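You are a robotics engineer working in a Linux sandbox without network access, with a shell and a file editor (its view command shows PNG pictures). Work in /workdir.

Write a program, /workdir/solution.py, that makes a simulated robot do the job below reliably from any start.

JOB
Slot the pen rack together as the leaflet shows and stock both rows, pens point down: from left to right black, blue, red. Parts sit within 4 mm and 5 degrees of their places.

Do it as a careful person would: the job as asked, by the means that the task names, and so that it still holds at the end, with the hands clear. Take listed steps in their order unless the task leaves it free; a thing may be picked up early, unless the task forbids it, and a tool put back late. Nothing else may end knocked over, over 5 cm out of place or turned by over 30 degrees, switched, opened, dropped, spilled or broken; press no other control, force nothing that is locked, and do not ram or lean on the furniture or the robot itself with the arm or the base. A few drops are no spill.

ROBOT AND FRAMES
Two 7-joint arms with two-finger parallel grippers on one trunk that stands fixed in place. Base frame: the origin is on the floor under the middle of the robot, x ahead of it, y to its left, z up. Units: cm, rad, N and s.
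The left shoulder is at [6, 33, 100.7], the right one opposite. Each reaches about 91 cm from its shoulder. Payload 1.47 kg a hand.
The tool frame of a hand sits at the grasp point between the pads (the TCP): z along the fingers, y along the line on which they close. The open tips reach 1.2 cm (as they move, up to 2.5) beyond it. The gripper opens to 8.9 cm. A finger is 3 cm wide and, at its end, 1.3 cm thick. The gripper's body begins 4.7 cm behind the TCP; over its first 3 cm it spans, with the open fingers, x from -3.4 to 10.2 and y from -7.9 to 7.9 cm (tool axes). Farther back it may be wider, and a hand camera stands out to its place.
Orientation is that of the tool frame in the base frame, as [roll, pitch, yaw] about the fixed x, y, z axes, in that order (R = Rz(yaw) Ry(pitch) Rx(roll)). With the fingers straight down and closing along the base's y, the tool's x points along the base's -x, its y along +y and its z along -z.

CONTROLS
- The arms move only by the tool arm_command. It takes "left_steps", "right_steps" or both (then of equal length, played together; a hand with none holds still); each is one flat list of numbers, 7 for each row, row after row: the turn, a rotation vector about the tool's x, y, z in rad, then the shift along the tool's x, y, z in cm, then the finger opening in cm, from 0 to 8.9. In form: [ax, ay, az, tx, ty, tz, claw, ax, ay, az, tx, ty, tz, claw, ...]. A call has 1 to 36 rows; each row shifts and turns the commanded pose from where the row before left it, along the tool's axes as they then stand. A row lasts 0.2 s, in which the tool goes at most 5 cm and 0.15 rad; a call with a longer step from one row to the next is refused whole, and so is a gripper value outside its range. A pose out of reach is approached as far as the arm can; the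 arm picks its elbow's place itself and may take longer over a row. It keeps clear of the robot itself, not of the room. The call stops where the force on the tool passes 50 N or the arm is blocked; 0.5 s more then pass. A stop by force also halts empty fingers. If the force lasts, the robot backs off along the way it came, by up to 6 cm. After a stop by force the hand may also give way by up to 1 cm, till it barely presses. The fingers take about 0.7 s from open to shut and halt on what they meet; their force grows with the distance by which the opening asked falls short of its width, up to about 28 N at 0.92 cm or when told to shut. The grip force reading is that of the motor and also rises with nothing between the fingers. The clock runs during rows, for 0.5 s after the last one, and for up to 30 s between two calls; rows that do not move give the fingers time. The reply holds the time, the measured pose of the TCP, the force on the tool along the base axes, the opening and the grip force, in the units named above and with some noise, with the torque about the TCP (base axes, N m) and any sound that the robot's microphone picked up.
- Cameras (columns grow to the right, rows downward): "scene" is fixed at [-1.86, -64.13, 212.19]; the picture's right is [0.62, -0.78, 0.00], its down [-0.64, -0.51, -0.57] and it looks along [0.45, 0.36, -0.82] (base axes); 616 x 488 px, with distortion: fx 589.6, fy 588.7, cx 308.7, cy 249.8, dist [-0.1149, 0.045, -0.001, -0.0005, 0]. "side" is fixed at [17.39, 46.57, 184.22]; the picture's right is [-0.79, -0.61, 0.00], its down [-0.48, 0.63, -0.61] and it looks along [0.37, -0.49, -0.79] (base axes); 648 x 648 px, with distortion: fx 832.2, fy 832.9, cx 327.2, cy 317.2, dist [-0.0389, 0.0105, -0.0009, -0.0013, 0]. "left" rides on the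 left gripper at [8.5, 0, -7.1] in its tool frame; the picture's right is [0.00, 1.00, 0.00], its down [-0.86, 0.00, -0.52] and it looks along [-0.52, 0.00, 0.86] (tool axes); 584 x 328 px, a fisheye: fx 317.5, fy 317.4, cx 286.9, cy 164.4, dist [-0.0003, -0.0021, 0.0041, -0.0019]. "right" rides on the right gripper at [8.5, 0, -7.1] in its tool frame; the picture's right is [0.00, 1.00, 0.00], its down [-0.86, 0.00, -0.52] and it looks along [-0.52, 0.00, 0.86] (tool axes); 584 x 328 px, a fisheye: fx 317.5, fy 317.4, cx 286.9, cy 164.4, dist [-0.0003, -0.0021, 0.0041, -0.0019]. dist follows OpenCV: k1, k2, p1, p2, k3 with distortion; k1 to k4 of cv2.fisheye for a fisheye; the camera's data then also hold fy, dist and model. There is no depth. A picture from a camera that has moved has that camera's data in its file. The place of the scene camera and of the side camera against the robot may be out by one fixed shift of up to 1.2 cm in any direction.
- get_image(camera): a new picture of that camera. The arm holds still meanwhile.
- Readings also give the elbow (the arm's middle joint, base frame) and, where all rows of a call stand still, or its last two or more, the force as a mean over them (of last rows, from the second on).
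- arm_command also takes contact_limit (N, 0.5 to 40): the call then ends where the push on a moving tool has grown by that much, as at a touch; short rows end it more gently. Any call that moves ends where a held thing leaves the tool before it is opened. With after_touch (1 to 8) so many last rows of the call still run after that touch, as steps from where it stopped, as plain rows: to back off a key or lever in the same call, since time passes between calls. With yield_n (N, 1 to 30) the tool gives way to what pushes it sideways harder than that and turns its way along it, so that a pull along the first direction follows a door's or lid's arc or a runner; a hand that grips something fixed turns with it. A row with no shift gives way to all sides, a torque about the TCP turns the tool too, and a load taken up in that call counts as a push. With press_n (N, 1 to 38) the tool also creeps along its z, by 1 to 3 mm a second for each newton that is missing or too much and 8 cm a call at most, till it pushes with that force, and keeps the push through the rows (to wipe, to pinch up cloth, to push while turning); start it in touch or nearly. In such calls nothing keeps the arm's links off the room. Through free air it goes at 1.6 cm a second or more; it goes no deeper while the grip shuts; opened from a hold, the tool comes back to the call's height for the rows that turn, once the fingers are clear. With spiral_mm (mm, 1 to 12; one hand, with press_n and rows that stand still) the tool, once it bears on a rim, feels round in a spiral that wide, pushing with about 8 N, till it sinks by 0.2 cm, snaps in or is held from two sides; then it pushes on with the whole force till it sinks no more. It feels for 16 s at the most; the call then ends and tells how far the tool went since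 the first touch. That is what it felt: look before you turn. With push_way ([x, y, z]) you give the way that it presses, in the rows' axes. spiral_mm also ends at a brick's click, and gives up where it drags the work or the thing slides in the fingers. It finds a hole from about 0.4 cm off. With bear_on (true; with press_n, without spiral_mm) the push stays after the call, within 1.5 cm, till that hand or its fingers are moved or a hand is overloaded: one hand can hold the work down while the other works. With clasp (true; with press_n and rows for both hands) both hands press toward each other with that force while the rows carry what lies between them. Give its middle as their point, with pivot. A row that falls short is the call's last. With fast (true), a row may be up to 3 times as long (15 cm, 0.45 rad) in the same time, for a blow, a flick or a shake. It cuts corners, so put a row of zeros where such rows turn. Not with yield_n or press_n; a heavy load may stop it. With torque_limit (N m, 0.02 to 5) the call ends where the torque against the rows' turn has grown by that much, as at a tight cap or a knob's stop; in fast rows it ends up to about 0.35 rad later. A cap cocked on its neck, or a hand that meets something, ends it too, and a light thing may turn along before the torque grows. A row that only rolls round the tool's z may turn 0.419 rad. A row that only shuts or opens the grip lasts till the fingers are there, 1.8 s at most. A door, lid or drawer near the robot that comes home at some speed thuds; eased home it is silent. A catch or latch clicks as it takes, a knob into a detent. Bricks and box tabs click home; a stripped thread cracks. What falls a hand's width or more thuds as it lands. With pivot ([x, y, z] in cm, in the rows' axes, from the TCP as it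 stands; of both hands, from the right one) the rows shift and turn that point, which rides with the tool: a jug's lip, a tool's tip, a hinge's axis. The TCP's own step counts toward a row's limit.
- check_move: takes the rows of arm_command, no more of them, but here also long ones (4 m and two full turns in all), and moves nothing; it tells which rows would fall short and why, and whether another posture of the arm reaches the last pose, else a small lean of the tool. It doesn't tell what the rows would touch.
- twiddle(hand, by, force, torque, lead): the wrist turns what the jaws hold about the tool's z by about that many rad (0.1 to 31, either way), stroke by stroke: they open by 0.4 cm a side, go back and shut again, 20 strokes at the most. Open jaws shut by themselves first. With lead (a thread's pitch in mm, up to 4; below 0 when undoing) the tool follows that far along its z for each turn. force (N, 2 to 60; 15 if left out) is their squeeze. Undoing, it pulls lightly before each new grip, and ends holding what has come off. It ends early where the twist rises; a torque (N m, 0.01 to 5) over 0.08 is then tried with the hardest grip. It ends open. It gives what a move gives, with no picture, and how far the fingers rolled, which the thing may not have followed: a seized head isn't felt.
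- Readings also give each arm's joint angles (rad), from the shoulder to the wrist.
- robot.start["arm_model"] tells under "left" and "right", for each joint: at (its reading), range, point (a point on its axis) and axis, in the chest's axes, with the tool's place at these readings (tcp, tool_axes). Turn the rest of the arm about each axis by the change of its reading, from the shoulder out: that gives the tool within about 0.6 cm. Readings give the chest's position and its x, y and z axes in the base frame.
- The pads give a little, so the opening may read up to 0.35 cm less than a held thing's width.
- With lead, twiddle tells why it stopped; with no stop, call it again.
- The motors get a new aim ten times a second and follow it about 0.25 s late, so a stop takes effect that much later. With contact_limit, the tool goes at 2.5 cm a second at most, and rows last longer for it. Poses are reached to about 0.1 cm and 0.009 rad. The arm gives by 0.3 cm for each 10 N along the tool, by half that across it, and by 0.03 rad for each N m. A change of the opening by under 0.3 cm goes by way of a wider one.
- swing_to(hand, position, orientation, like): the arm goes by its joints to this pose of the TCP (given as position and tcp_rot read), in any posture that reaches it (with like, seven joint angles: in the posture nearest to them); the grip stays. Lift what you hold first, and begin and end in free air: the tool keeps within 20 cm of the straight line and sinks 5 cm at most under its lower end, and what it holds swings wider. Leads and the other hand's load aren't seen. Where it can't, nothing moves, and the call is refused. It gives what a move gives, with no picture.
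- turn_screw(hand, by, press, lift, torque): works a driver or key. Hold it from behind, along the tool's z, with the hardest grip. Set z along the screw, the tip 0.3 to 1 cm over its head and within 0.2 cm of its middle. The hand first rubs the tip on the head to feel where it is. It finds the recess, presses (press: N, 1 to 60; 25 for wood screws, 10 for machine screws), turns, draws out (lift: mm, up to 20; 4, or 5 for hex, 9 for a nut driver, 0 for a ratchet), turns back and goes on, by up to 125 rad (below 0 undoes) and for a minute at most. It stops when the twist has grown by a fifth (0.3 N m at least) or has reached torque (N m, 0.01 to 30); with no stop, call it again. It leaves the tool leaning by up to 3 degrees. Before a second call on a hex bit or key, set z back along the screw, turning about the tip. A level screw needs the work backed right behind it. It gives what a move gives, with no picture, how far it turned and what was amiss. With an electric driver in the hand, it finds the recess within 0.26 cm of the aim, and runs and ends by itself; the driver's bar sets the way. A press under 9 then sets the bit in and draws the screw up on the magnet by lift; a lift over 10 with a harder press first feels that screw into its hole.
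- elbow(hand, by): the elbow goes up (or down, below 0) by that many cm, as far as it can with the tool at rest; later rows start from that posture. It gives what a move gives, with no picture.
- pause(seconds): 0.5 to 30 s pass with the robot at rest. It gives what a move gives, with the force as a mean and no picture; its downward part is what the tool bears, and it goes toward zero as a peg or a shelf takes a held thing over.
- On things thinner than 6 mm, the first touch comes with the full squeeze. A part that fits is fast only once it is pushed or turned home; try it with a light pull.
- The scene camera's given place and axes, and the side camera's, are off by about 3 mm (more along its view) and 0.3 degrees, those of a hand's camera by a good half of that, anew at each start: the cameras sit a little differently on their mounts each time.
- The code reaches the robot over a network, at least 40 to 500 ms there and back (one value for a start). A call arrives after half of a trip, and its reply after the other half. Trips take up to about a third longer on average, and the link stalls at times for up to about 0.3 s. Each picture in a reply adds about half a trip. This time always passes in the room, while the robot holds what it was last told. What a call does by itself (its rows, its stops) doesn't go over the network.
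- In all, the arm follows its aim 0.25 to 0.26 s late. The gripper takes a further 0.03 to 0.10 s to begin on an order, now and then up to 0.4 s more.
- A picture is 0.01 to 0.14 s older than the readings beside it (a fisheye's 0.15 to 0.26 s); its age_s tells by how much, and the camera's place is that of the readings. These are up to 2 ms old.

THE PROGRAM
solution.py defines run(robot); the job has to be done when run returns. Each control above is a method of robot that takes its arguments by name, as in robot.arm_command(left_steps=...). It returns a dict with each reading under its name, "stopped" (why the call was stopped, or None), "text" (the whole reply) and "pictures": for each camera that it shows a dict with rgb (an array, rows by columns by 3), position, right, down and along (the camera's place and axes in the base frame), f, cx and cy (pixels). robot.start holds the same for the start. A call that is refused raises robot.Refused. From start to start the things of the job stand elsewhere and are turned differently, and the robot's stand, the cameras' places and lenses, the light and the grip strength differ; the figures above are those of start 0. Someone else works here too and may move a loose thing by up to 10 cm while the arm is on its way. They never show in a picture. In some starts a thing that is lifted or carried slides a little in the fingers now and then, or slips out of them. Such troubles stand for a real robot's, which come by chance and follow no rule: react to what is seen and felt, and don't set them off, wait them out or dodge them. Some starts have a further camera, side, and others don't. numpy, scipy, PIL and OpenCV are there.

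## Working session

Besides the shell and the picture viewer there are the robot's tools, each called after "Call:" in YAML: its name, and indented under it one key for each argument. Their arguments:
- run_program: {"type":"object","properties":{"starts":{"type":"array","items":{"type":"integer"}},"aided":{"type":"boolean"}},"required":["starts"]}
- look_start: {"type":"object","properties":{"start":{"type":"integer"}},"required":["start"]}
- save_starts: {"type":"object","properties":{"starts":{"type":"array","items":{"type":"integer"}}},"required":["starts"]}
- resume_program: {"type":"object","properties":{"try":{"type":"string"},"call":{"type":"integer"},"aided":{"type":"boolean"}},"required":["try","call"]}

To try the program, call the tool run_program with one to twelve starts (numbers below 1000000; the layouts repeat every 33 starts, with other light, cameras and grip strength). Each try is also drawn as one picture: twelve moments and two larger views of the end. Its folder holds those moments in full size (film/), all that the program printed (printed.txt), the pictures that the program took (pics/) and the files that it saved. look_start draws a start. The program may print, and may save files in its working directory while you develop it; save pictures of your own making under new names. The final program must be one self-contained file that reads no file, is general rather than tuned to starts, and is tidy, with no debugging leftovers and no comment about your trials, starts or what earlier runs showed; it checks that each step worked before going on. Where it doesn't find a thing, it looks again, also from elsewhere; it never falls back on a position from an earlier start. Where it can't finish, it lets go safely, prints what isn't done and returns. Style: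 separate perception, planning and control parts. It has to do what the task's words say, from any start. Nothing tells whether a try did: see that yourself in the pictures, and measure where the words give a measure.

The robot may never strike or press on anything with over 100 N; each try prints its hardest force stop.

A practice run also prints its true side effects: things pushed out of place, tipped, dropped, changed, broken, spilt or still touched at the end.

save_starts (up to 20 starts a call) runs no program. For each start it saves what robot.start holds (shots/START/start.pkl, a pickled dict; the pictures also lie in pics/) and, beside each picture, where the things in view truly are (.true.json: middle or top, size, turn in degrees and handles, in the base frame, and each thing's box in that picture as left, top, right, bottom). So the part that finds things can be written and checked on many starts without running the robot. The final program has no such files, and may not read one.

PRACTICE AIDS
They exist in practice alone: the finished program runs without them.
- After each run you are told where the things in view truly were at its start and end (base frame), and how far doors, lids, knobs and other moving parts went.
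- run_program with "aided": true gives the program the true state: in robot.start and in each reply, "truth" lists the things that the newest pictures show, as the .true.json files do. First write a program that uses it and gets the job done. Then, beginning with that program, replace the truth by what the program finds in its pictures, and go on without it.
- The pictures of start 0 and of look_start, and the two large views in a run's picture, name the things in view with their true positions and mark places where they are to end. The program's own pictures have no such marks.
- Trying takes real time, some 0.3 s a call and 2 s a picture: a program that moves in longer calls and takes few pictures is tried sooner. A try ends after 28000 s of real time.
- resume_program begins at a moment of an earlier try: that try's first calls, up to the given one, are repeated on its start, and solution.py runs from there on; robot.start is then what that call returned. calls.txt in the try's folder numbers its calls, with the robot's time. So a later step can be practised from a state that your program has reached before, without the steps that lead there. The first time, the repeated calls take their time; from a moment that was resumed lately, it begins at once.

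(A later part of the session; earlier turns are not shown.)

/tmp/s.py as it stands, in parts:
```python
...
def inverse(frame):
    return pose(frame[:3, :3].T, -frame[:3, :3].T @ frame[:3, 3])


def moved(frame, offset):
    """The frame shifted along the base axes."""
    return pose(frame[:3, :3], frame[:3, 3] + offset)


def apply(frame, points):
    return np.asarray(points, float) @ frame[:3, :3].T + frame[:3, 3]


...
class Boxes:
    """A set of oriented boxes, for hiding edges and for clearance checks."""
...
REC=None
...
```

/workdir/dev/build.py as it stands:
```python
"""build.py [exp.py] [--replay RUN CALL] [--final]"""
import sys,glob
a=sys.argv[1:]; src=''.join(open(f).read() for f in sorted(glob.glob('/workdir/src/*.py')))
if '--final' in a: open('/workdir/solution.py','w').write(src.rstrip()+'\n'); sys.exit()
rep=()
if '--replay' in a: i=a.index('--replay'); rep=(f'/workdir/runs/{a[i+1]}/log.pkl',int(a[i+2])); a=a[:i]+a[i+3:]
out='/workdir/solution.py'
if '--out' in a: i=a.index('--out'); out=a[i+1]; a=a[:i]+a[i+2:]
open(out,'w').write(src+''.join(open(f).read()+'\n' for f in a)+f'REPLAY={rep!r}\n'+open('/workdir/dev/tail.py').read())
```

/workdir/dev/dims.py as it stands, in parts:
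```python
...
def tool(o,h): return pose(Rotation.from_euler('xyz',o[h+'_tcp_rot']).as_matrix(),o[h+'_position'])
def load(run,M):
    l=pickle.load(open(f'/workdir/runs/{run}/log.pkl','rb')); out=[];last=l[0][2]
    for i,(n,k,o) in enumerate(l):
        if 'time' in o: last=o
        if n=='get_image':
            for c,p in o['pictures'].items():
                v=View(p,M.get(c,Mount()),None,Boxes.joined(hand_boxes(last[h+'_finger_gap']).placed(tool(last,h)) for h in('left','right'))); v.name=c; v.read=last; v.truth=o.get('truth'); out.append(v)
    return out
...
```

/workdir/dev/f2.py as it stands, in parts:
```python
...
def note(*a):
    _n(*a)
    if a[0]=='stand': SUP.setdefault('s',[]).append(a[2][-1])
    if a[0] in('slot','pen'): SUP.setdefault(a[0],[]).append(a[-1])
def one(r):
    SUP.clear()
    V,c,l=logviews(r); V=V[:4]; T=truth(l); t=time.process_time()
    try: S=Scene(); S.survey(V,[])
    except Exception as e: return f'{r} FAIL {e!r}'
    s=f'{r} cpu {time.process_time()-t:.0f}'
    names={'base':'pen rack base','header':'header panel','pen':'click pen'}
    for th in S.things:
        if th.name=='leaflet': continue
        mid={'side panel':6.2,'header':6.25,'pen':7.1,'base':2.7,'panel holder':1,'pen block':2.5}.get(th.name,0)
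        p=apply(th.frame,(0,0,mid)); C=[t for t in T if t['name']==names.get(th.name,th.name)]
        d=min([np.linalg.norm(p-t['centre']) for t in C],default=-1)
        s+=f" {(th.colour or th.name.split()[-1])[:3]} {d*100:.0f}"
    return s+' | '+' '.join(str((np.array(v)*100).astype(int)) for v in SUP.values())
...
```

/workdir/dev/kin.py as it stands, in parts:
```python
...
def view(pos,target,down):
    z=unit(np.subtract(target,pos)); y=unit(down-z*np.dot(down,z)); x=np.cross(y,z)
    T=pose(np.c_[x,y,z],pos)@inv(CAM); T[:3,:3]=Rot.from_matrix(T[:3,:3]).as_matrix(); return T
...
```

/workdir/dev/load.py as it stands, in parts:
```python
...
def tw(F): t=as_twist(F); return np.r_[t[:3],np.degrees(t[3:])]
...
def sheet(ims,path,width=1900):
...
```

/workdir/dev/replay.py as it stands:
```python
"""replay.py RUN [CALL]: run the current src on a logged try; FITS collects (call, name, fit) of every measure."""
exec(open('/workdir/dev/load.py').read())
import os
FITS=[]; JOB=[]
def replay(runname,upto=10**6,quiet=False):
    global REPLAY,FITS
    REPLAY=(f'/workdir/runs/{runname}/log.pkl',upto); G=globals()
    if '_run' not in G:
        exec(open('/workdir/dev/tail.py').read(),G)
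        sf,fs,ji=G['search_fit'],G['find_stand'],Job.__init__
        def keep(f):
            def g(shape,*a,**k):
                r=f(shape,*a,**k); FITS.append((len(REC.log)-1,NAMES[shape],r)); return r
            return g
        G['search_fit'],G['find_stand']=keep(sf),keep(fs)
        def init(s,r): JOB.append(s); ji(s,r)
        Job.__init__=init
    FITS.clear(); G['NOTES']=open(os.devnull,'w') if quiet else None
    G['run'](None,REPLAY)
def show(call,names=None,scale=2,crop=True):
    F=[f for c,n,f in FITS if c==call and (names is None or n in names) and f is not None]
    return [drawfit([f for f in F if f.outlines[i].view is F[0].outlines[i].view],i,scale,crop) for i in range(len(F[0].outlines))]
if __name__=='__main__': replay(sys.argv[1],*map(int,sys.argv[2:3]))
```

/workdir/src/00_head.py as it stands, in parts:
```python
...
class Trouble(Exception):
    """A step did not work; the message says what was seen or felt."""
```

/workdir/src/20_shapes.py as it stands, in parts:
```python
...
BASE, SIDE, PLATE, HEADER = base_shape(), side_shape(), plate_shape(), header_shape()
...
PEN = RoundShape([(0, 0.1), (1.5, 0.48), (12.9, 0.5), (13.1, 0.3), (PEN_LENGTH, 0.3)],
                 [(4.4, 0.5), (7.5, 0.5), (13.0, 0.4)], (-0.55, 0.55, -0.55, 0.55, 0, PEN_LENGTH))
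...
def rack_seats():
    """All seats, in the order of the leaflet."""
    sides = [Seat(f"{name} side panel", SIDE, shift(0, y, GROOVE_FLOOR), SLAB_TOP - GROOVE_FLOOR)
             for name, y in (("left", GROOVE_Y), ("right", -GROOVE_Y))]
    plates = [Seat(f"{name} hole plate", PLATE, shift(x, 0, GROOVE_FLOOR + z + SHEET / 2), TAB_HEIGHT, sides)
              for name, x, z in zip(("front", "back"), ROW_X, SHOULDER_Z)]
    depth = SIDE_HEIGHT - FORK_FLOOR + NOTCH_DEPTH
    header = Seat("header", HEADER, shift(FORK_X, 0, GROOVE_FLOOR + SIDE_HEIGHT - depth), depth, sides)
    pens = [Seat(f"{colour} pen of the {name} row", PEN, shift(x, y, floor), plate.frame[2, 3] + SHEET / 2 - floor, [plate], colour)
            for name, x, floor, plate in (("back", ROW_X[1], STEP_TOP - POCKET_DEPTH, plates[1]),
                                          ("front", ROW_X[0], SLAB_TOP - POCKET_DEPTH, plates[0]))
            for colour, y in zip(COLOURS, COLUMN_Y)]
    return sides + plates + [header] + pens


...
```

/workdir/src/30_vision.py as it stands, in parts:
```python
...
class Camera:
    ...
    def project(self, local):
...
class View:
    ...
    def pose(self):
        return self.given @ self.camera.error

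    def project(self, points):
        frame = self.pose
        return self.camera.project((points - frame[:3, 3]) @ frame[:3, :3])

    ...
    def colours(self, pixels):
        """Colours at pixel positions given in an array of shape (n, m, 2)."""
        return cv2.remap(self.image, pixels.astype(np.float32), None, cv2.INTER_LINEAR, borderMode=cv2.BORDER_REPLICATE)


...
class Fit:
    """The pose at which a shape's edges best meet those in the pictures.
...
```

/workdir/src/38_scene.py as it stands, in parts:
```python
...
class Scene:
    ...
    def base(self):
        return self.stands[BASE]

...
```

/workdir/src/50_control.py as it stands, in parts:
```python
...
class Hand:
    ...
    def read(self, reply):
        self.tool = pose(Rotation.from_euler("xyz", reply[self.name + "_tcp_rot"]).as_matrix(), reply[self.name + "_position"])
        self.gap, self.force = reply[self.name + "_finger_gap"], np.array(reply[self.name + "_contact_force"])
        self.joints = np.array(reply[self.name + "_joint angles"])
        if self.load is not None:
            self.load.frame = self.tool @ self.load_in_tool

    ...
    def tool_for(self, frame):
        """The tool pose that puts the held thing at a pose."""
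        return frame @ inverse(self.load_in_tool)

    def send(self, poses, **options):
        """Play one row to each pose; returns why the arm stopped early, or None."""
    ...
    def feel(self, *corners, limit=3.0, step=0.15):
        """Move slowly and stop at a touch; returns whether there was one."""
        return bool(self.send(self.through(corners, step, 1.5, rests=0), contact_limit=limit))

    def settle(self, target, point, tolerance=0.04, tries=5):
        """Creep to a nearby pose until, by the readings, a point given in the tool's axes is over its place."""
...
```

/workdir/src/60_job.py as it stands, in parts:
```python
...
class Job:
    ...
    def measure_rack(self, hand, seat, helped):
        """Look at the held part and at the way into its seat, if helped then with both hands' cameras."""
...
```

```bash
cd /workdir; for s in 13 1 2; do echo "## $s"; grep -v "^  " runs/013_start$s/notes.txt | awk '/ pick /{p=1} p' | grep -v "travel\|settle" | cut -c1-200; done
```

```text
## 13
[36 97s] pick side panel left 1.3 [  1.2   0.    8.3 180.    0.    0. ] 0.5
[39 106s] measure side panel [56.62 24.09 74.37 -0.16  0.3  75.31] d [ 0.    0.01 -0.15  0.48  0.04 -0.06] [117] [139] 0.81
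[41 108s] measure side panel [56.53 24.12 74.5  -0.03  0.37 75.68] d [0.01 0.1  0.13 0.12 0.07 0.38] [104  96] [138 114] 0.78
[43 112s] l arm_c {'contact_limit': 3.0} [56.77 25.35 82.77] F [0.7 0.1 0.2] gap 2.36 
[43 112s] at [-0.   -0.06  0.02 -0.06  0.14 -0.  ]
[44 114s] gripped 0.49 [-0.5 -0.1  0.3] [-0.   -0.05  0.01 -0.06  0.14 -0.  ]
[46 116s] load side panel d [ 0.    0.01 -0.11  0.04 -0.03  0.07] [55] [80] 0.65
[50 127s] measure base [61.02 -2.96 74.02  0.22  0.02  0.02] d [0.04 0.03 0.05 0.09 0.06 0.04] [252 213] [287 251] 0.86
[50 127s] load side panel d [ 0.01 -0.04  0.03  0.    0.02  0.14] [96 76] [131  81] 0.79
[56 136s] l arm_c {'contact_limit': 3.0} [62.28  3.52 84.09] F [ 0.5 -0.6  0.5] gap 0.49 stopped in row 8 (left hand): the force on the tool changed by as much as was asked; the commanded pose now lie
[56 136s] peck 0 [ 0.15 -0.05  1.23  0.03 -0.55 -0.22] [ 0.5 -0.6  0.5]
[62 144s] l arm_c {'contact_limit': 3.0} [62.2   3.52 84.05] F [0.  0.7 0. ] gap 0.49 stopped in row 6 (left hand): the force on the tool changed by as much as was asked; the commanded pose now lies o
[62 144s] peck 1 [-0.01 -0.01  1.2   0.32  0.02  0.  ] [0.  0.7 0. ]
[67 152s] l arm_c {'contact_limit': 3.0} [62.12  3.64 82.82] F [ 0.2 -1.4  2. ] gap 0.55 
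[67 152s] peck 2 [-0.09 -0.03 -0.03 -0.27  0.02  0.  ] [ 0.2 -1.4  2. ]
[72 157s] measure base [61.02 -2.97 74.02  0.05 -0.06  0.03] d [-0.   -0.   -0.   -0.17 -0.08  0.01] [250 231] [288 286] 0.83
[72 157s] measure side panel [60.96  3.63 74.62 -0.11 -0.05  0.1 ] d [ 0.05 -0.03  0.03  0.11 -0.01  0.07] [99 79] [127 105] 0.75
[72 157s] SEATED left side panel [-0.05 -0.02  0.  ] [-0.16  0.02  0.07]
[72 157s] pick side panel left -inf [  0.6   0.    8.3 180.    0.    0. ] 0.5
Traceback (most recent call last):
<run_path>.Trouble: no hand can take the side panel to its place
[72 157s] cpu 28
## 1
[36 110s] pick side panel left 1.25 [  1.2   0.    8.3 180.    0.    0. ] 0.5
[39 118s] measure side panel [57.24 26.66 74.49 -0.68  0.06 89.65] d [ 0.01 -0.08 -0.04 -0.33  0.35 -0.12] [121] [148] 0.79
[41 125s] measure side panel [57.12 26.59 74.46  0.24  0.43 90.08] d [-0.07  0.13 -0.03  0.91  0.38  0.44] [121  90] [146 128] 0.76
[44 132s] l arm_c {'contact_limit': 3.0} [57.13 27.82 82.76] F [ 0.1  0.1 -0.4] gap 2.39 
[44 132s] at [-0.03 -0.02 -0.01  0.14 -0.19  0.19]
[45 133s] gripped 0.48 [0.5 0.3 0.2] [-0.02 -0.03  0.02  0.14 -0.19  0.19]
[47 135s] load side panel d [-0.09  0.01 -0.01  0.07  0.57  0.41] [58] [80] 0.68
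[51 146s] measure base [60.94  1.97 73.98  0.06 -0.04  0.16] d [-0.01 -0.03  0.01 -0.01  0.02  0.03] [310 236] [347 270] 0.88
[51 146s] load side panel d [ 0.05  0.05 -0.11  0.19 -0.41 -0.8 ] [98 63] [121  80] 0.78
[57 158s] l arm_c {'contact_limit': 3.0} [62.17  8.64 82.77] F [-0.9 -0.2  0.8] gap 0.48 stopped in row 18 (left hand): the force on the tool changed by as much as was asked; the commanded pose now li
[57 158s] peck 0 [ 0.02 -0.04  0.02 -0.24  0.09 -0.05] [-0.9 -0.2  0.8]
[62 164s] measure base [60.94  2.   73.97  0.09 -0.04  0.1 ] d [-0.01  0.03 -0.02  0.03 -0.   -0.06] [247 292] [285 323] 0.88
[62 164s] measure side panel [60.94  8.64 74.53  0.21  0.13 -0.03] d [-0.01  0.07 -0.07  0.35  0.08 -0.08] [87 89] [119 116] 0.73
[62 164s] SEATED left side panel [ 0.01  0.03 -0.05] [ 0.12  0.17 -0.14]
[62 164s] pick side panel left 0.89 [  1.2   0.    9.3 180.    0.    0. ] 0.5
[65 172s] measure side panel [ 61.57  26.65  74.5   -0.06   0.15 -90.21] d [-0.02 -0.06 -0.05 -0.07 -0.01 -0.23] [99] [139] 0.69
[67 176s] measure side panel [ 61.62  26.67  74.55  -0.01   0.1  -89.95] d [-0.03  0.05  0.05  0.05 -0.06  0.26] [ 95 110] [139 124] 0.76
[69 181s] l arm_c {'contact_limit': 3.0} [61.61 25.3  83.93] F [-1.2  0.3  0.4] gap 2.4 
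[69 181s] at [ 0.16  0.02 -0.08  0.1   0.1   0.07]
[70 183s] gripped 0.53 [-0.3 -0.1 -0.6] [ 0.14  0.03 -0.07  0.1   0.1   0.07]
[72 185s] load side panel d [ 0.01 -0.02 -0.14  0.04 -0.07  0.14] [84] [94] 0.85
[77 203s] measure base [60.94  1.98 73.99 -0.06 -0.1   0.3 ] d [-0.   -0.02  0.02 -0.15 -0.06  0.2 ] [207 188] [278 216] 0.79
[77 203s] load side panel d [-0.18  0.05  0.19  0.14 -0.57 -0.46] [74 80] [136  97] 0.65
[83 214s] l arm_c {'contact_limit': 3.0} [62.42 -4.69 85.21] F [-0.5 -1.1 -0.3] gap 0.53 stopped in row 8 (left hand): the force on the tool changed by as much as was asked; the commanded pose now lie
[83 214s] peck 0 [ 0.06 -0.04  1.17  0.44 -0.48 -0.26] [-0.5 -1.1 -0.3]
[87 221s] l arm_c {'contact_limit': 3.0} [62.46 -4.56 85.22] F [0.1 0.6 0.7] gap 0.53 stopped in row 6 (left hand): the force on the tool changed by as much as was asked; the commanded pose now lies o
[87 221s] peck 1 [ 0.05 -0.03  1.19 -0.25 -0.19 -0.16] [0.1 0.6 0.7]
[93 230s] l arm_c {'contact_limit': 3.0} [62.48 -4.55 85.22] F [-0.2 -0.3  1.4] gap 0.53 stopped in row 7 (left hand): the force on the tool changed by as much as was asked; the commanded pose now lie
[93 230s] peck 2 [ 0.1  -0.05  1.19 -0.08 -0.36  0.13] [-0.2 -0.3  1.4]
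[96 235s] l arm_c {'contact_limit': 3.0} [62.49 -4.62 85.24] F [-0.4  0.   0.1] gap 0.53 stopped in row 6 (left hand): the force on the tool changed by as much as was asked; the commanded pose now lie
[96 235s] peck 3 [ 0.11  0.04  1.21  0.26 -0.36  0.14] [-0.4  0.   0.1]
[99 237s] measure base [60.96  2.   74.   -0.05 -0.17  0.33] d [ 0.02  0.02  0.01  0.01 -0.06  0.03] [181 197] [283 237] 0.72
[99 237s] load side panel d [-0.02  0.01 -0.14  0.08  1.17 -0.27] [78 71] [128  88] 0.67
[102 243s] l arm_c {'contact_limit': 3.0} [62.59 -4.6  85.35] F [ 0.3 -0.6  0.6] gap 0.53 stopped in row 4 (left hand): the force on the tool changed by as much as was asked; the commanded pose now li
[102 243s] peck 4 [-0.01 -0.08  1.46 -0.18  0.25 -0.14] [ 0.3 -0.6  0.6]
[107 250s] l arm_c {'contact_limit': 3.0} [62.42 -4.53 85.23] F [-0.8  0.4 -0.8] gap 0.53 stopped in row 7 (left hand): the force on the tool changed by as much as was asked; the commanded pose now li
[107 250s] peck 5 [-0.07  0.    1.35 -0.12  0.31 -0.14] [-0.8  0.4 -0.8]
[111 257s] l arm_c {'contact_limit': 3.0} [62.6  -4.56 85.31] F [-0.2  0.5  0.1] gap 0.53 stopped in row 5 (left hand): the force on the tool changed by as much as was asked; the commanded pose now li
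[111 257s] peck 6 [ 0.12 -0.08  1.41  0.1  -0.38 -0.14] [-0.2  0.5  0.1]
[117 266s] l arm_c {'contact_limit': 3.0} [62.42 -4.65 85.31] F [-0.1 -0.8  0.7] gap 0.53 stopped in row 6 (left hand): the force on the tool changed by as much as was asked; the commanded pose now li
[117 266s] peck 7 [-0.02 -0.06  1.41 -0.3  -0.15 -0.14] [-0.1 -0.8  0.7]
[120 268s] measure base [60.94  1.99 74.   -0.05 -0.1   0.25] d [-0.02 -0.01 -0.    0.    0.06 -0.08] [177 201] [254 240] 0.76
[120 268s] load side panel d [-0.05 -0.02 -0.    0.01 -0.32  0.26] [84 74] [141  90] 0.67
[122 273s] l arm_c {'contact_limit': 3.0} [62.51 -4.63 85.29] F [-0.4 -0.7  0.8] gap 0.53 stopped in row 6 (left hand): the force on the tool changed by as much as was asked; the commanded pose now li
[122 273s] peck 8 [ 0.1  -0.08  1.4   0.11 -0.19  0.2 ] [-0.4 -0.7  0.8]
[125 278s] l arm_c {'contact_limit': 3.0} [62.63 -4.49 85.29] F [ 0.1  0.2 -0.1] gap 0.53 stopped in row 6 (left hand): the force on the tool changed by as much as was asked; the commanded pose now li
[125 278s] peck 9 [ 0.06  0.13  1.4  -0.01 -0.3  -0.14] [ 0.1  0.2 -0.1]
Traceback (most recent call last):
<run_path>.Trouble: the right side panel does not go in
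[125 278s] cpu 30
## 2
[36 102s] pick side panel left 1.27 [  1.2   0.    8.3 180.    0.    0. ] 0.5
[39 108s] measure side panel [65.34 23.99 74.5   0.79 -0.01 88.06] d [ 0.11  0.19 -0.04  0.85  0.1   0.8 ] [87] [149] 0.56
[41 112s] measure side panel [65.49 23.87 74.57  0.17  0.28 87.48] d [-0.12 -0.15  0.07 -0.62  0.28 -0.59] [ 87 105] [149 127] 0.68
[43 117s] l arm_c {'contact_limit': 3.0} [65.56 25.15 82.86] F [ 0.  -0.2  0.1] gap 2.36 
[43 117s] at [ 0.04 -0.01  0.01  0.21  0.17  0.27]
[44 118s] gripped 0.5 [ 1.  -0.2  1.1] [0.04 0.01 0.01 0.16 0.16 0.16]
[46 120s] load side panel d [-0.11 -0.04 -0.04  0.13 -0.04 -0.11] [72] [80] 0.85
[50 128s] measure base [60.88  2.04 74.03  0.07  0.07  0.01] d [-0.01  0.01  0.01 -0.05  0.05  0.03] [324 259] [350 267] 0.94
[50 128s] load side panel d [ 0.07  0.02 -0.1  -0.08 -0.13 -0.21] [95 58] [121  80] 0.74
[56 137s] l arm_c {'contact_limit': 3.0} [62.22  8.58 84.06] F [ 0.1  0.6 -1.8] gap 0.52 stopped in row 6 (left hand): the force on the tool changed by as much as was asked; the commanded pose now lie
[56 137s] peck 0 [ 0.04 -0.01  1.26  0.19  0.04 -0.09] [ 0.1  0.6 -1.8]
[62 145s] l arm_c {'contact_limit': 3.0} [62.21  8.58 84.11] F [ 0.1  0.1 -1.2] gap 0.51 stopped in row 5 (left hand): the force on the tool changed by as much as was asked; the commanded pose now lie
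[62 145s] peck 1 [ 0.04 -0.05  1.31 -0.05 -0.02 -0.09] [ 0.1  0.1 -1.2]
[66 153s] l arm_c {'contact_limit': 3.0} [62.23  8.6  82.86] F [ 0.2 -0.4  0. ] gap 0.51 stopped in row 17 (left hand): the force on the tool changed by as much as was asked; the commanded pose now li
[66 153s] peck 2 [ 0.04 -0.08  0.07 -0.05  0.15 -0.09] [ 0.2 -0.4  0. ]
[71 158s] measure base [60.91  2.02 74.05  0.05  0.03 -0.03] d [ 0.03 -0.02  0.02 -0.02 -0.04 -0.05] [254 307] [270 325] 0.94
[71 158s] measure side panel [60.94  8.6  74.64 -0.07  0.24 -0.39] d [-0.02  0.   -0.08 -0.06  0.06 -0.27] [93 91] [116 116] 0.78
[71 158s] SEATED left side panel [ 0.02 -0.03 -0.02] [-0.12  0.21 -0.36]
[71 158s] pick side panel left 0.9 [  1.2   0.    9.3 180.    0.    0. ] 0.5
[74 165s] measure side panel [ 69.93  23.68  74.58  -0.34   0.25 -92.93] d [-0.04 -0.06  0.03 -0.31  0.05 -0.44] [104] [166] 0.61
[76 170s] measure side panel [ 70.    23.72  74.62  -0.1    0.19 -92.64] d [-0.05  0.07  0.04  0.23 -0.06  0.29] [105 109] [164 120] 0.74
[78 175s] l arm_c {'contact_limit': 3.0} [69.86 22.52 83.99] F [-0.6 -0.6  0.8] gap 2.4 
[78 175s] at [-0.02  0.1  -0.07  0.01  0.02 -0.22]
[79 176s] gripped 0.47 [ 0.6 -1.  -0.4] [ 0.02  0.08 -0.09  0.14  0.01 -0.17]
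[81 178s] load side panel d [-0.    0.03  0.01  0.04  0.1   0.18] [84] [91] 0.88
[83 191s] r arm_c {} [45.73 -3.11 89.49] F [ 0.  -0.5  0.7] gap 8.86 right hand out of reach, approached as far as the arm can: row 18 (row 18: the arm would meet the other arm; short by 1.0 cm and 0.
Traceback (most recent call last):
<run_path>.Trouble: the right arm fell short of its goal
[83 191s] cpu 29
```

```bash
cd /workdir && cat > dev/g3.py <<'E'
__name__='x'
exec(open('/workdir/dev/replay.py').read())
replay('013_start1',100,quiet=True); ims=show(99,crop=True,scale=4)+show(65,crop=True,scale=4)
sheet(ims,'v/a.png')
E
python3 dev/g3.py | tail -3; python3 - <<'E'
import pickle,glob
for p in sorted(glob.glob('/workdir/runs/*/log.pkl')):
    l=pickle.load(open(p,'rb'))
    c=[o for n,k,o in l if n=='check_move']
    if c: print(p,len(c),{k:v for k,v in c[0].items() if k!='truth'}); print([o['text'][:300] for o in c[1:4]]); break
l=pickle.load(open('/workdir/runs/013_start2/log.pkl','rb')); print(l[-1][2]['text']); print(l[-1][2].keys())
E
```

```text
ENDOFLOG end
/workdir/runs/005_start1/log.pkl 4 {'stopped': None, 'text': 'right hand would fall short: row 1 (row 1: joint 1 at its end (1 is at the shoulder); short by 1.6 cm and 0.087 rad; no clear posture reaches the last pose from here; it does with the tool turned by [0.0, -0.262, 0.0] rad about the base axes)', 'right hand would fall short': 'row 1 (row 1: joint 1 at its end (1 is at the shoulder); short by 1.6 cm and 0.087 rad; no clear posture reaches the last pose from here; it does with the tool turned by [0.0, -0.262, 0.0] rad about the base axes)', 'pictures': {}}
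['right hand would fall short: row 1 (row 1: joint 1 at its end (1 is at the shoulder); short by 3.7 cm and 0.157 rad; no clear posture reaches the last pose from here; it does with the tool turned by [0.367, -0.367, 0.0] rad about the base axes)', 'right hand would fall short: row 1 (row 1: joint 1 at its end (1 is at the shoulder); short by 5.6 cm and 0.244 rad; no clear posture reaches the last pose from here; it does with the tool turned by [0.0, -0.524, 0.0] rad about the base axes)', 'right hand would fall short: row 1 (row 1: joint 1 at its end (1 is at the shoulder); short by 7.7 cm and 0.332 rad; no clear posture reaches the last pose from here)']
time: 190.6
left_position: [62.1, -4.57, 86.78]
left_tcp_rot: [-3.14, -0.002, 0.01]
left_contact_force: [0.3, 0.4, -0.8]
left_moment: [-0.01, 0.01, 0.02]
left_finger_gap: 0.47
left_finger_force: 25.0
left_joint angles: [1.068, 1.04, -0.946, 1.065, 0.794, 1.372, 0.269]
left_elbow: [22.55, 11.46, 112.82]
right_position: [45.73, -3.11, 89.49]
right_tcp_rot: [2.222, -0.944, 0.649]
right_contact_force: [0.0, -0.5, 0.7]
right_moment: [0.01, -0.02, -0.02]
right_finger_gap: 8.86
right_finger_force: 0.1
right_joint angles: [-0.784, -1.091, 1.723, 2.407, -0.368, 0.386, 1.346]
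right_elbow: [-8.86, -10.74, 113.43]
right hand out of reach, approached as far as the arm can: row 18 (row 18: the arm would meet the other arm; short by 1.0 cm and 0.0 rad)
right joints allow a turn about the tool's z of: [0.524, 0.0]
chest position: [0.02, 0.0, 100.72]
chest axes: [[1.0, 0.0, 0.0], [0.0, 1.0, 0.0], [0.0, 0.0, 1.0]]
dict_keys(['stopped', 'text', 'time', 'left_position', 'left_tcp_rot', 'left_contact_force', 'left_moment', 'left_finger_gap', 'left_finger_force', 'left_joint angles', 'left_elbow', 'right_position', 'right_tcp_rot', 'right_contact_force', 'right_moment', 'right_finger_gap', 'right_finger_force', 'right_joint angles', 'right_elbow', 'right hand out of reach, approached as far as the arm can', "right joints allow a turn about the tool's z of", 'chest position', 'chest axes', 'truth', 'pictures'])
```

View /workdir/v/a.png

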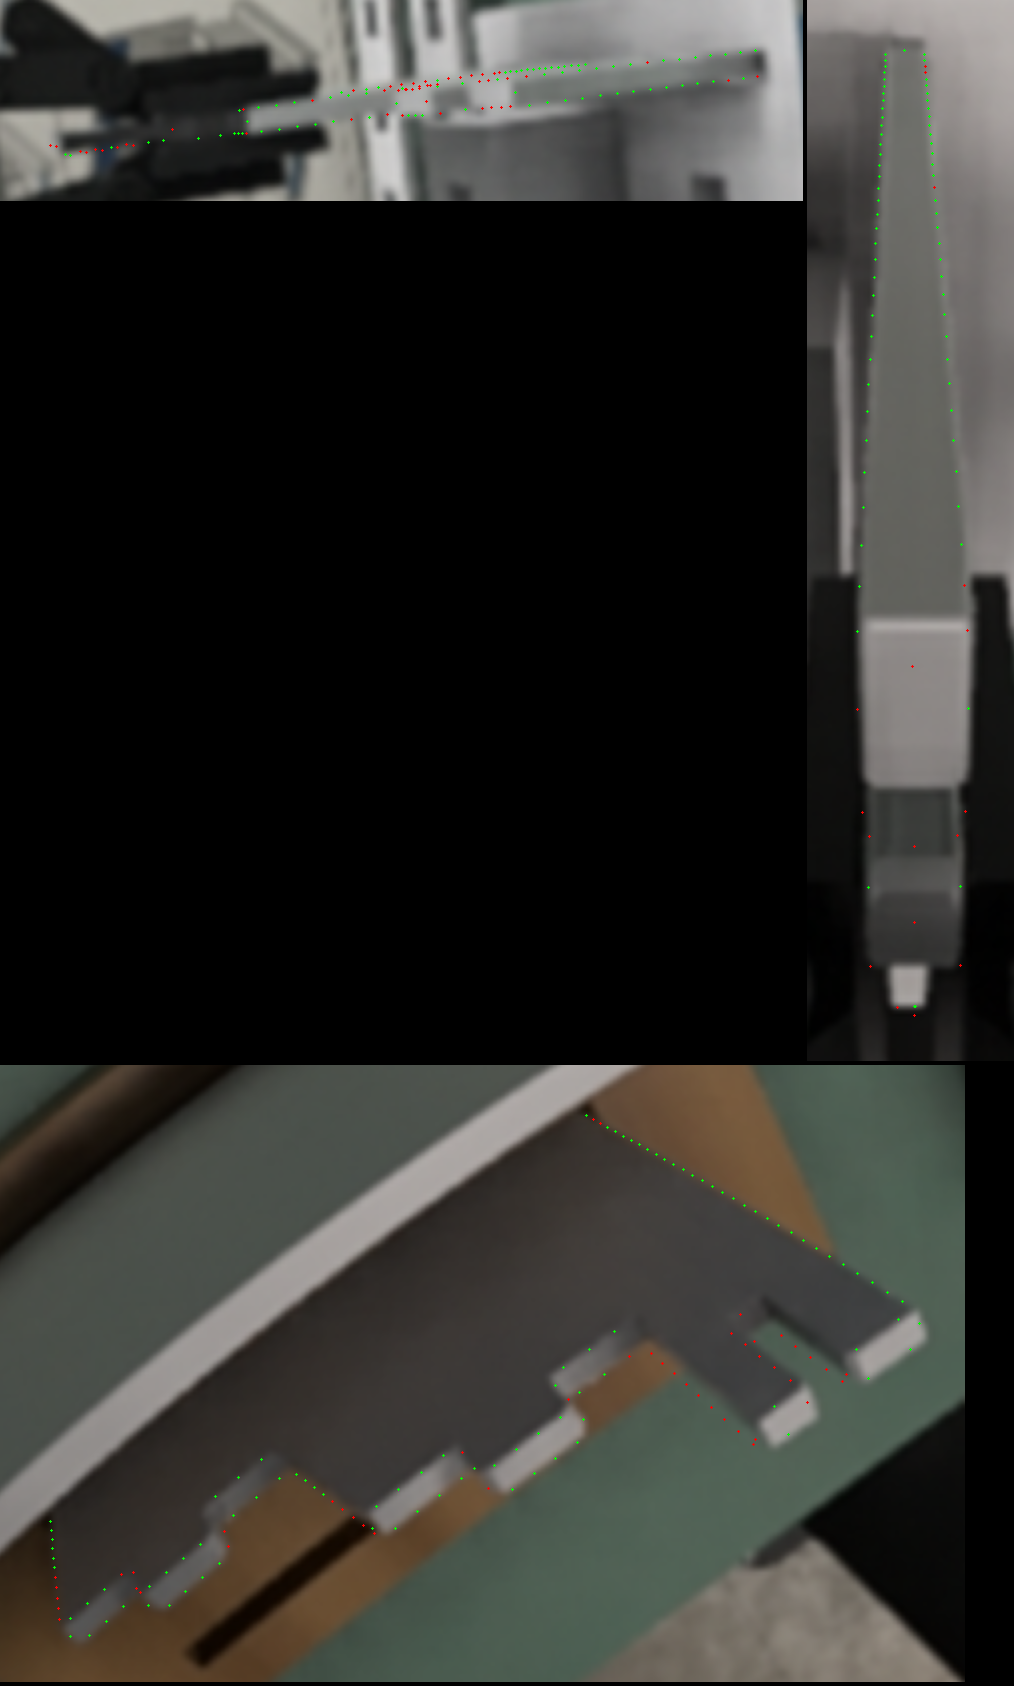

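```bash
cd /workdir && cat > dev/collect.py <<'E'
"""collect.py RUN...: keep every measured fit of these runs in v/fits_RUN.pkl"""
__name__='x'
exec(open('/workdir/dev/replay.py').read())
for r in sys.argv[1:]:
    replay(r,quiet=True); out=[]
    for c,n,f in FITS:
        if f is None: continue
        out.append(dict(call=c,name=n,frame=f.frame,support=f.support,others=f.others if hasattr(f,'others') else None,views=[(dict(o.view.camera.__dict__),o.view.given,(o.view.blocked.frames,o.view.blocked.halves),o.view.image.astype(np.float16)) for o in f.outlines]))
    print(r,len(out))
E
cat > dev/g4.py <<'E'
__name__='x'
exec(open('/workdir/dev/replay.py').read())
_F=Fit.__init__
def init(s,shape,guess,views,spread,others=Boxes(),*a,**k): _F(s,shape,guess,views,spread,others,*a,**k); s.others=others; s.shape=shape
Fit.__init__=init
def flatten(v,F,x0,x1,z0,z1,y,res=0.02,ax='xz'):
    a,b=np.meshgrid(np.arange(x0,x1,res),np.arange(z1,z0,-res)); c=0*a+y
    P=np.stack({'xz':[a,c,b],'yz':[c,a,b],'yx':[b,a,c]}[ax],-1)
    return np.clip(v.colours(v.project(apply(F,P)))[...,::-1],0,255).astype(np.uint8)
ims=[]
for r in ['013_start1','013_start2','013_start13']:
    replay(r,quiet=True)
    for c,n,f in FITS:
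        if n=='side panel' and len(f.outlines)==1:
            v=f.outlines[0].view; eye=apply(inverse(f.frame),v.pose[:3,3])
            if abs(eye[1])>4:
                im=flatten(v,f.frame,-7,7,4,13,0.25*np.sign(eye[1]),0.015); print(r,c,eye)
                for p in SIDE.points[SIDE.points[:,1]>0]: cv2.circle(im,(int((p[0]+7)/.015),int((13-p[2])/.015)),2,(0,0,255),-1)
                ims.append(im)
sheet(ims[:6],'v/a.png')
E
python3 dev/g4.py | grep start
```

```text
013_start1 39 [ 3.38  6.07 28.09]
013_start1 65 [ 1.09  9.79 24.29]
013_start2 39 [ -2.86 -10.8   22.86]
013_start2 74 [-11.44   8.61  20.56]
013_start13 39 [ 5.93  8.23 25.42]
```

View /workdir/v/a.png

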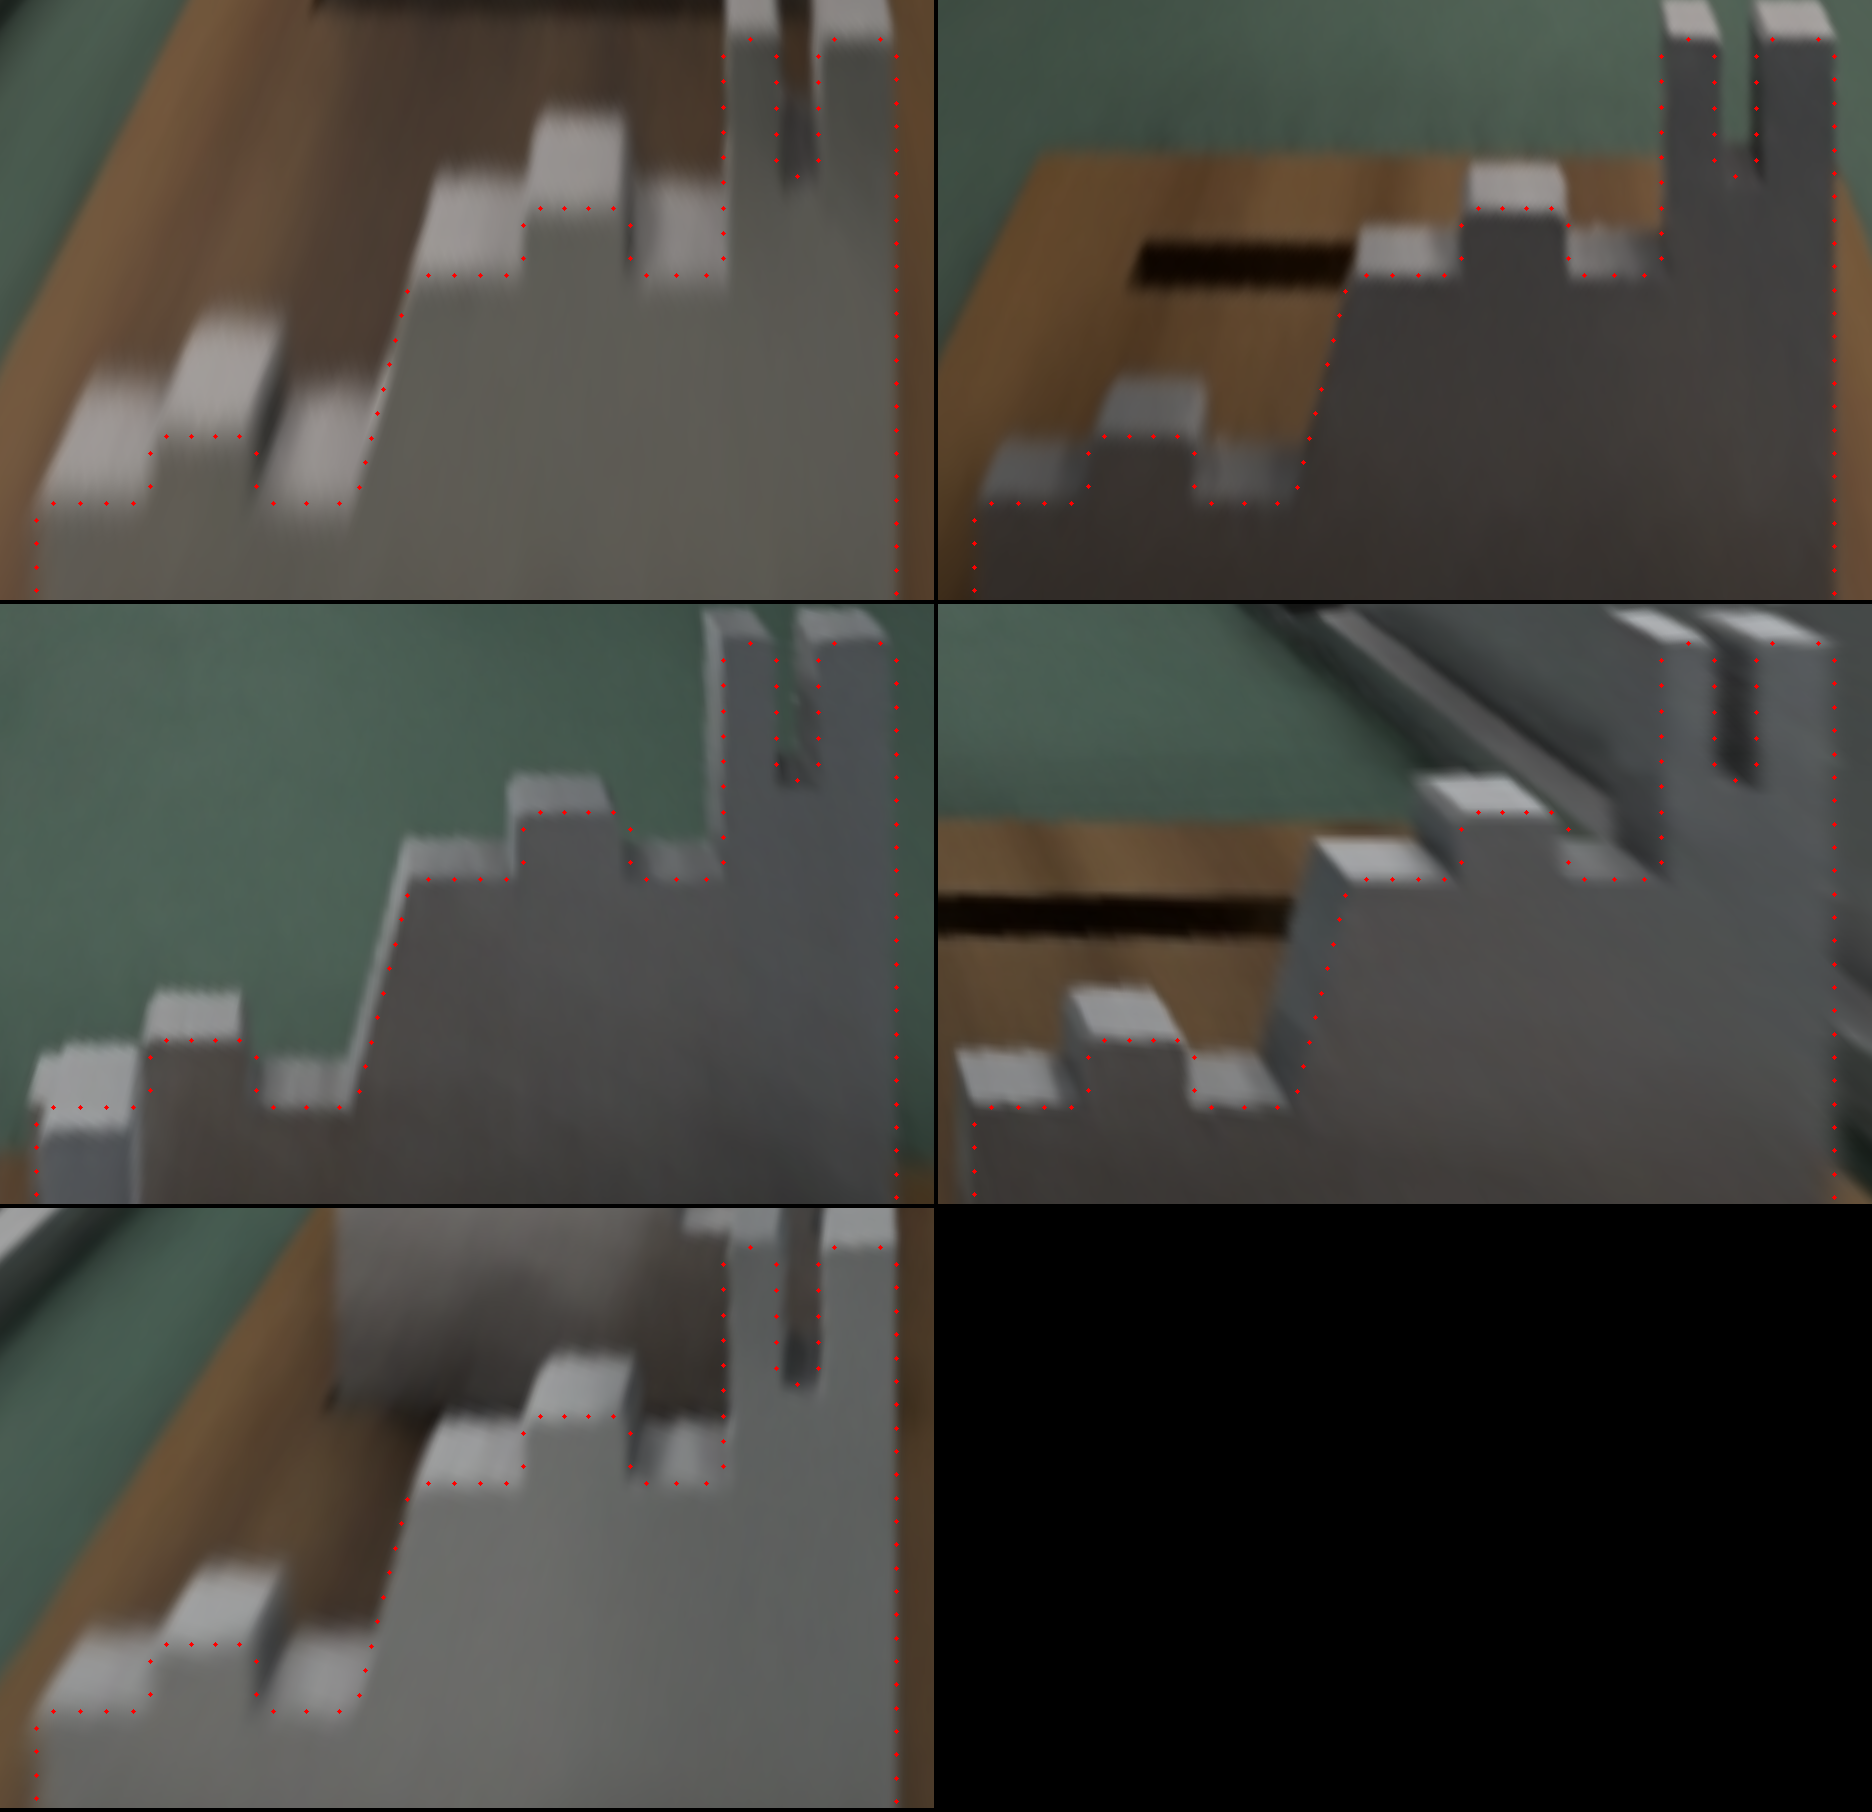

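```bash
cd /workdir && cat > dev/x4.py <<'E'
def insert(self, hand, seat, turned):
    if len(REC.log)<70: return _insert(self,hand,seat,turned)
    part, height = hand.load, seat.entry
    self.measure_rack(hand, seat, helped=part.shape is not PEN)
    mouth, home = self.scene.mouth(seat) @ turned, self.scene.base.frame @ seat.frame @ turned
    hand.settle(hand.tool_for(moved(mouth, (height + 0.3) * Z)), hand.load_in_tool[:3, 3], 0.1 if part.shape is PEN else 0.04,3)
    hand.feel(hand.tool_for(moved(mouth, (height - 0.5) * Z)), hand.tool_for(moved(home, -0.3 * Z)), step=0.3 if part.shape is PEN else 0.12)
    for k in range(3):
        note('before', tw(inverse(home) @ part.frame), hand.force)
        if part.frame[2, 3] - home[2, 3] < 0.3: break
        hand.send([hand.aim]*2, press_n=8, spiral_mm=4, push_way=(-hand.tool[2,:3]).tolist())
        note('TEXT',REC.log[-1][2]['text'].replace('\n',' | ')[-900:])
        note('after', tw(inverse(home) @ part.frame), hand.force, [(t['name'],t['centre'],t['yaw'],t['tilt']) for t in REC.robot.get_image(camera=hand.name)['truth'] if t['name'] in('side panel','pen rack base','hole plate','header panel') and 'yaw' in t])
    else: raise Trouble('not in')
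_insert=Job.insert; Job.insert=insert
E
python3 dev/build.py dev/x4.py --replay 013_start1 77; sed -n 74,82p runs/013_start1/calls.txt | cut -c1-150
```

```text
74 201.4 s arm_command
75 203.4 s arm_command
76 203.7 s get_image
77 204.2 s get_image
78 206.3 s arm_command
79 207.7 s arm_command
80 209.1 s arm_command
81 210.6 s arm_command
82 212.0 s arm_command
```

Call:
resume_program:
  try: "013_start1"
  call: 77
  aided: true

```text
start 1: the program ran to its end; ended at 289 s after 10 calls; force stops 0; side effects: rack cheek is still touched; picture: runs/014_start1/film.png
truly, at the start (base frame, cm): side panel middle [57.1, 26.6, 80.8], turned 0.0 degrees; hole plate middle [72.9, -3.1, 75.4], turned -94.0 degrees; side panel middle [61.6, 26.6, 80.8], turned -180.0 degrees; hole plate middle [79.1, -3.5, 75.4], turned -94.0 degrees; header panel middle [66.5, 26.6, 80.8], turned -90.0 degrees; click pen middle [57.8, -13.7, 81.7], turned -115.0 degrees; click pen middle [56.2, -17.5, 81.7], turned -45.0 degrees; click pen middle [54.5, -21.1, 81.7], turned 25.0 degrees; click pen middle [62.2, -15.5, 81.7], turned 95.0 degrees; click pen middle [60.3, -19.4, 81.7], turned 165.0 degrees; click pen middle [58.6, -23.3, 81.7], turned -125.0 degrees; panel holder middle [61.6, 26.6, 75.0], turned -90.0 degrees; pen rack base middle [61.0, 2.0, 76.7], turned -90.0 degrees
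truly, at the end (base frame, cm): side panel middle [61.0, 8.6, 80.8], turned -90.0 degrees; hole plate middle [72.9, -3.1, 75.4], turned -94.0 degrees; side panel middle [62.3, -4.8, 81.8], turned -90.0 degrees; hole plate middle [79.1, -3.5, 75.4], turned -94.0 degrees; header panel middle [66.8, 26.6, 80.8], turned -90.0 degrees; click pen middle [57.8, -13.7, 81.7], turned -115.0 degrees; click pen middle [56.2, -17.5, 81.7], turned -45.0 degrees; click pen middle [54.5, -21.1, 81.7], turned 25.0 degrees; click pen middle [62.2, -15.5, 81.7], turned 95.0 degrees; click pen middle [60.3, -19.4, 81.7], turned 165.0 degrees; click pen middle [58.6, -23.3, 81.7], turned -125.0 degrees; pen rack base middle [61.0, 2.0, 76.7], turned -90.0 degrees; plate rest middle [76.0, -3.3, 74.6], turned -94.0 degrees; pen block middle [58.3, -18.4, 76.5], turned -115.0 degrees; leaflet middle [95.8, -6.4, 87.3], turned -86.0 degrees; panel holder middle [61.6, 26.6, 75.0], turned -90.0 degrees
^^
  File "solution.py", line 1471, in fill
    self.insert(hand, seat, inverse(home) @ transfer.goal)
    ~~~~~~~~~~~^^^^^^^^^^^^^^^^^^^^^^^^^^^^^^^^^^^^^^^^^^^
  File "solution.py", line 1504, in insert
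    else: raise Trouble('not in')
          ^^^^^^^^^^^^^^^^^^^^^^^
<run_path>.Trouble: not in
```

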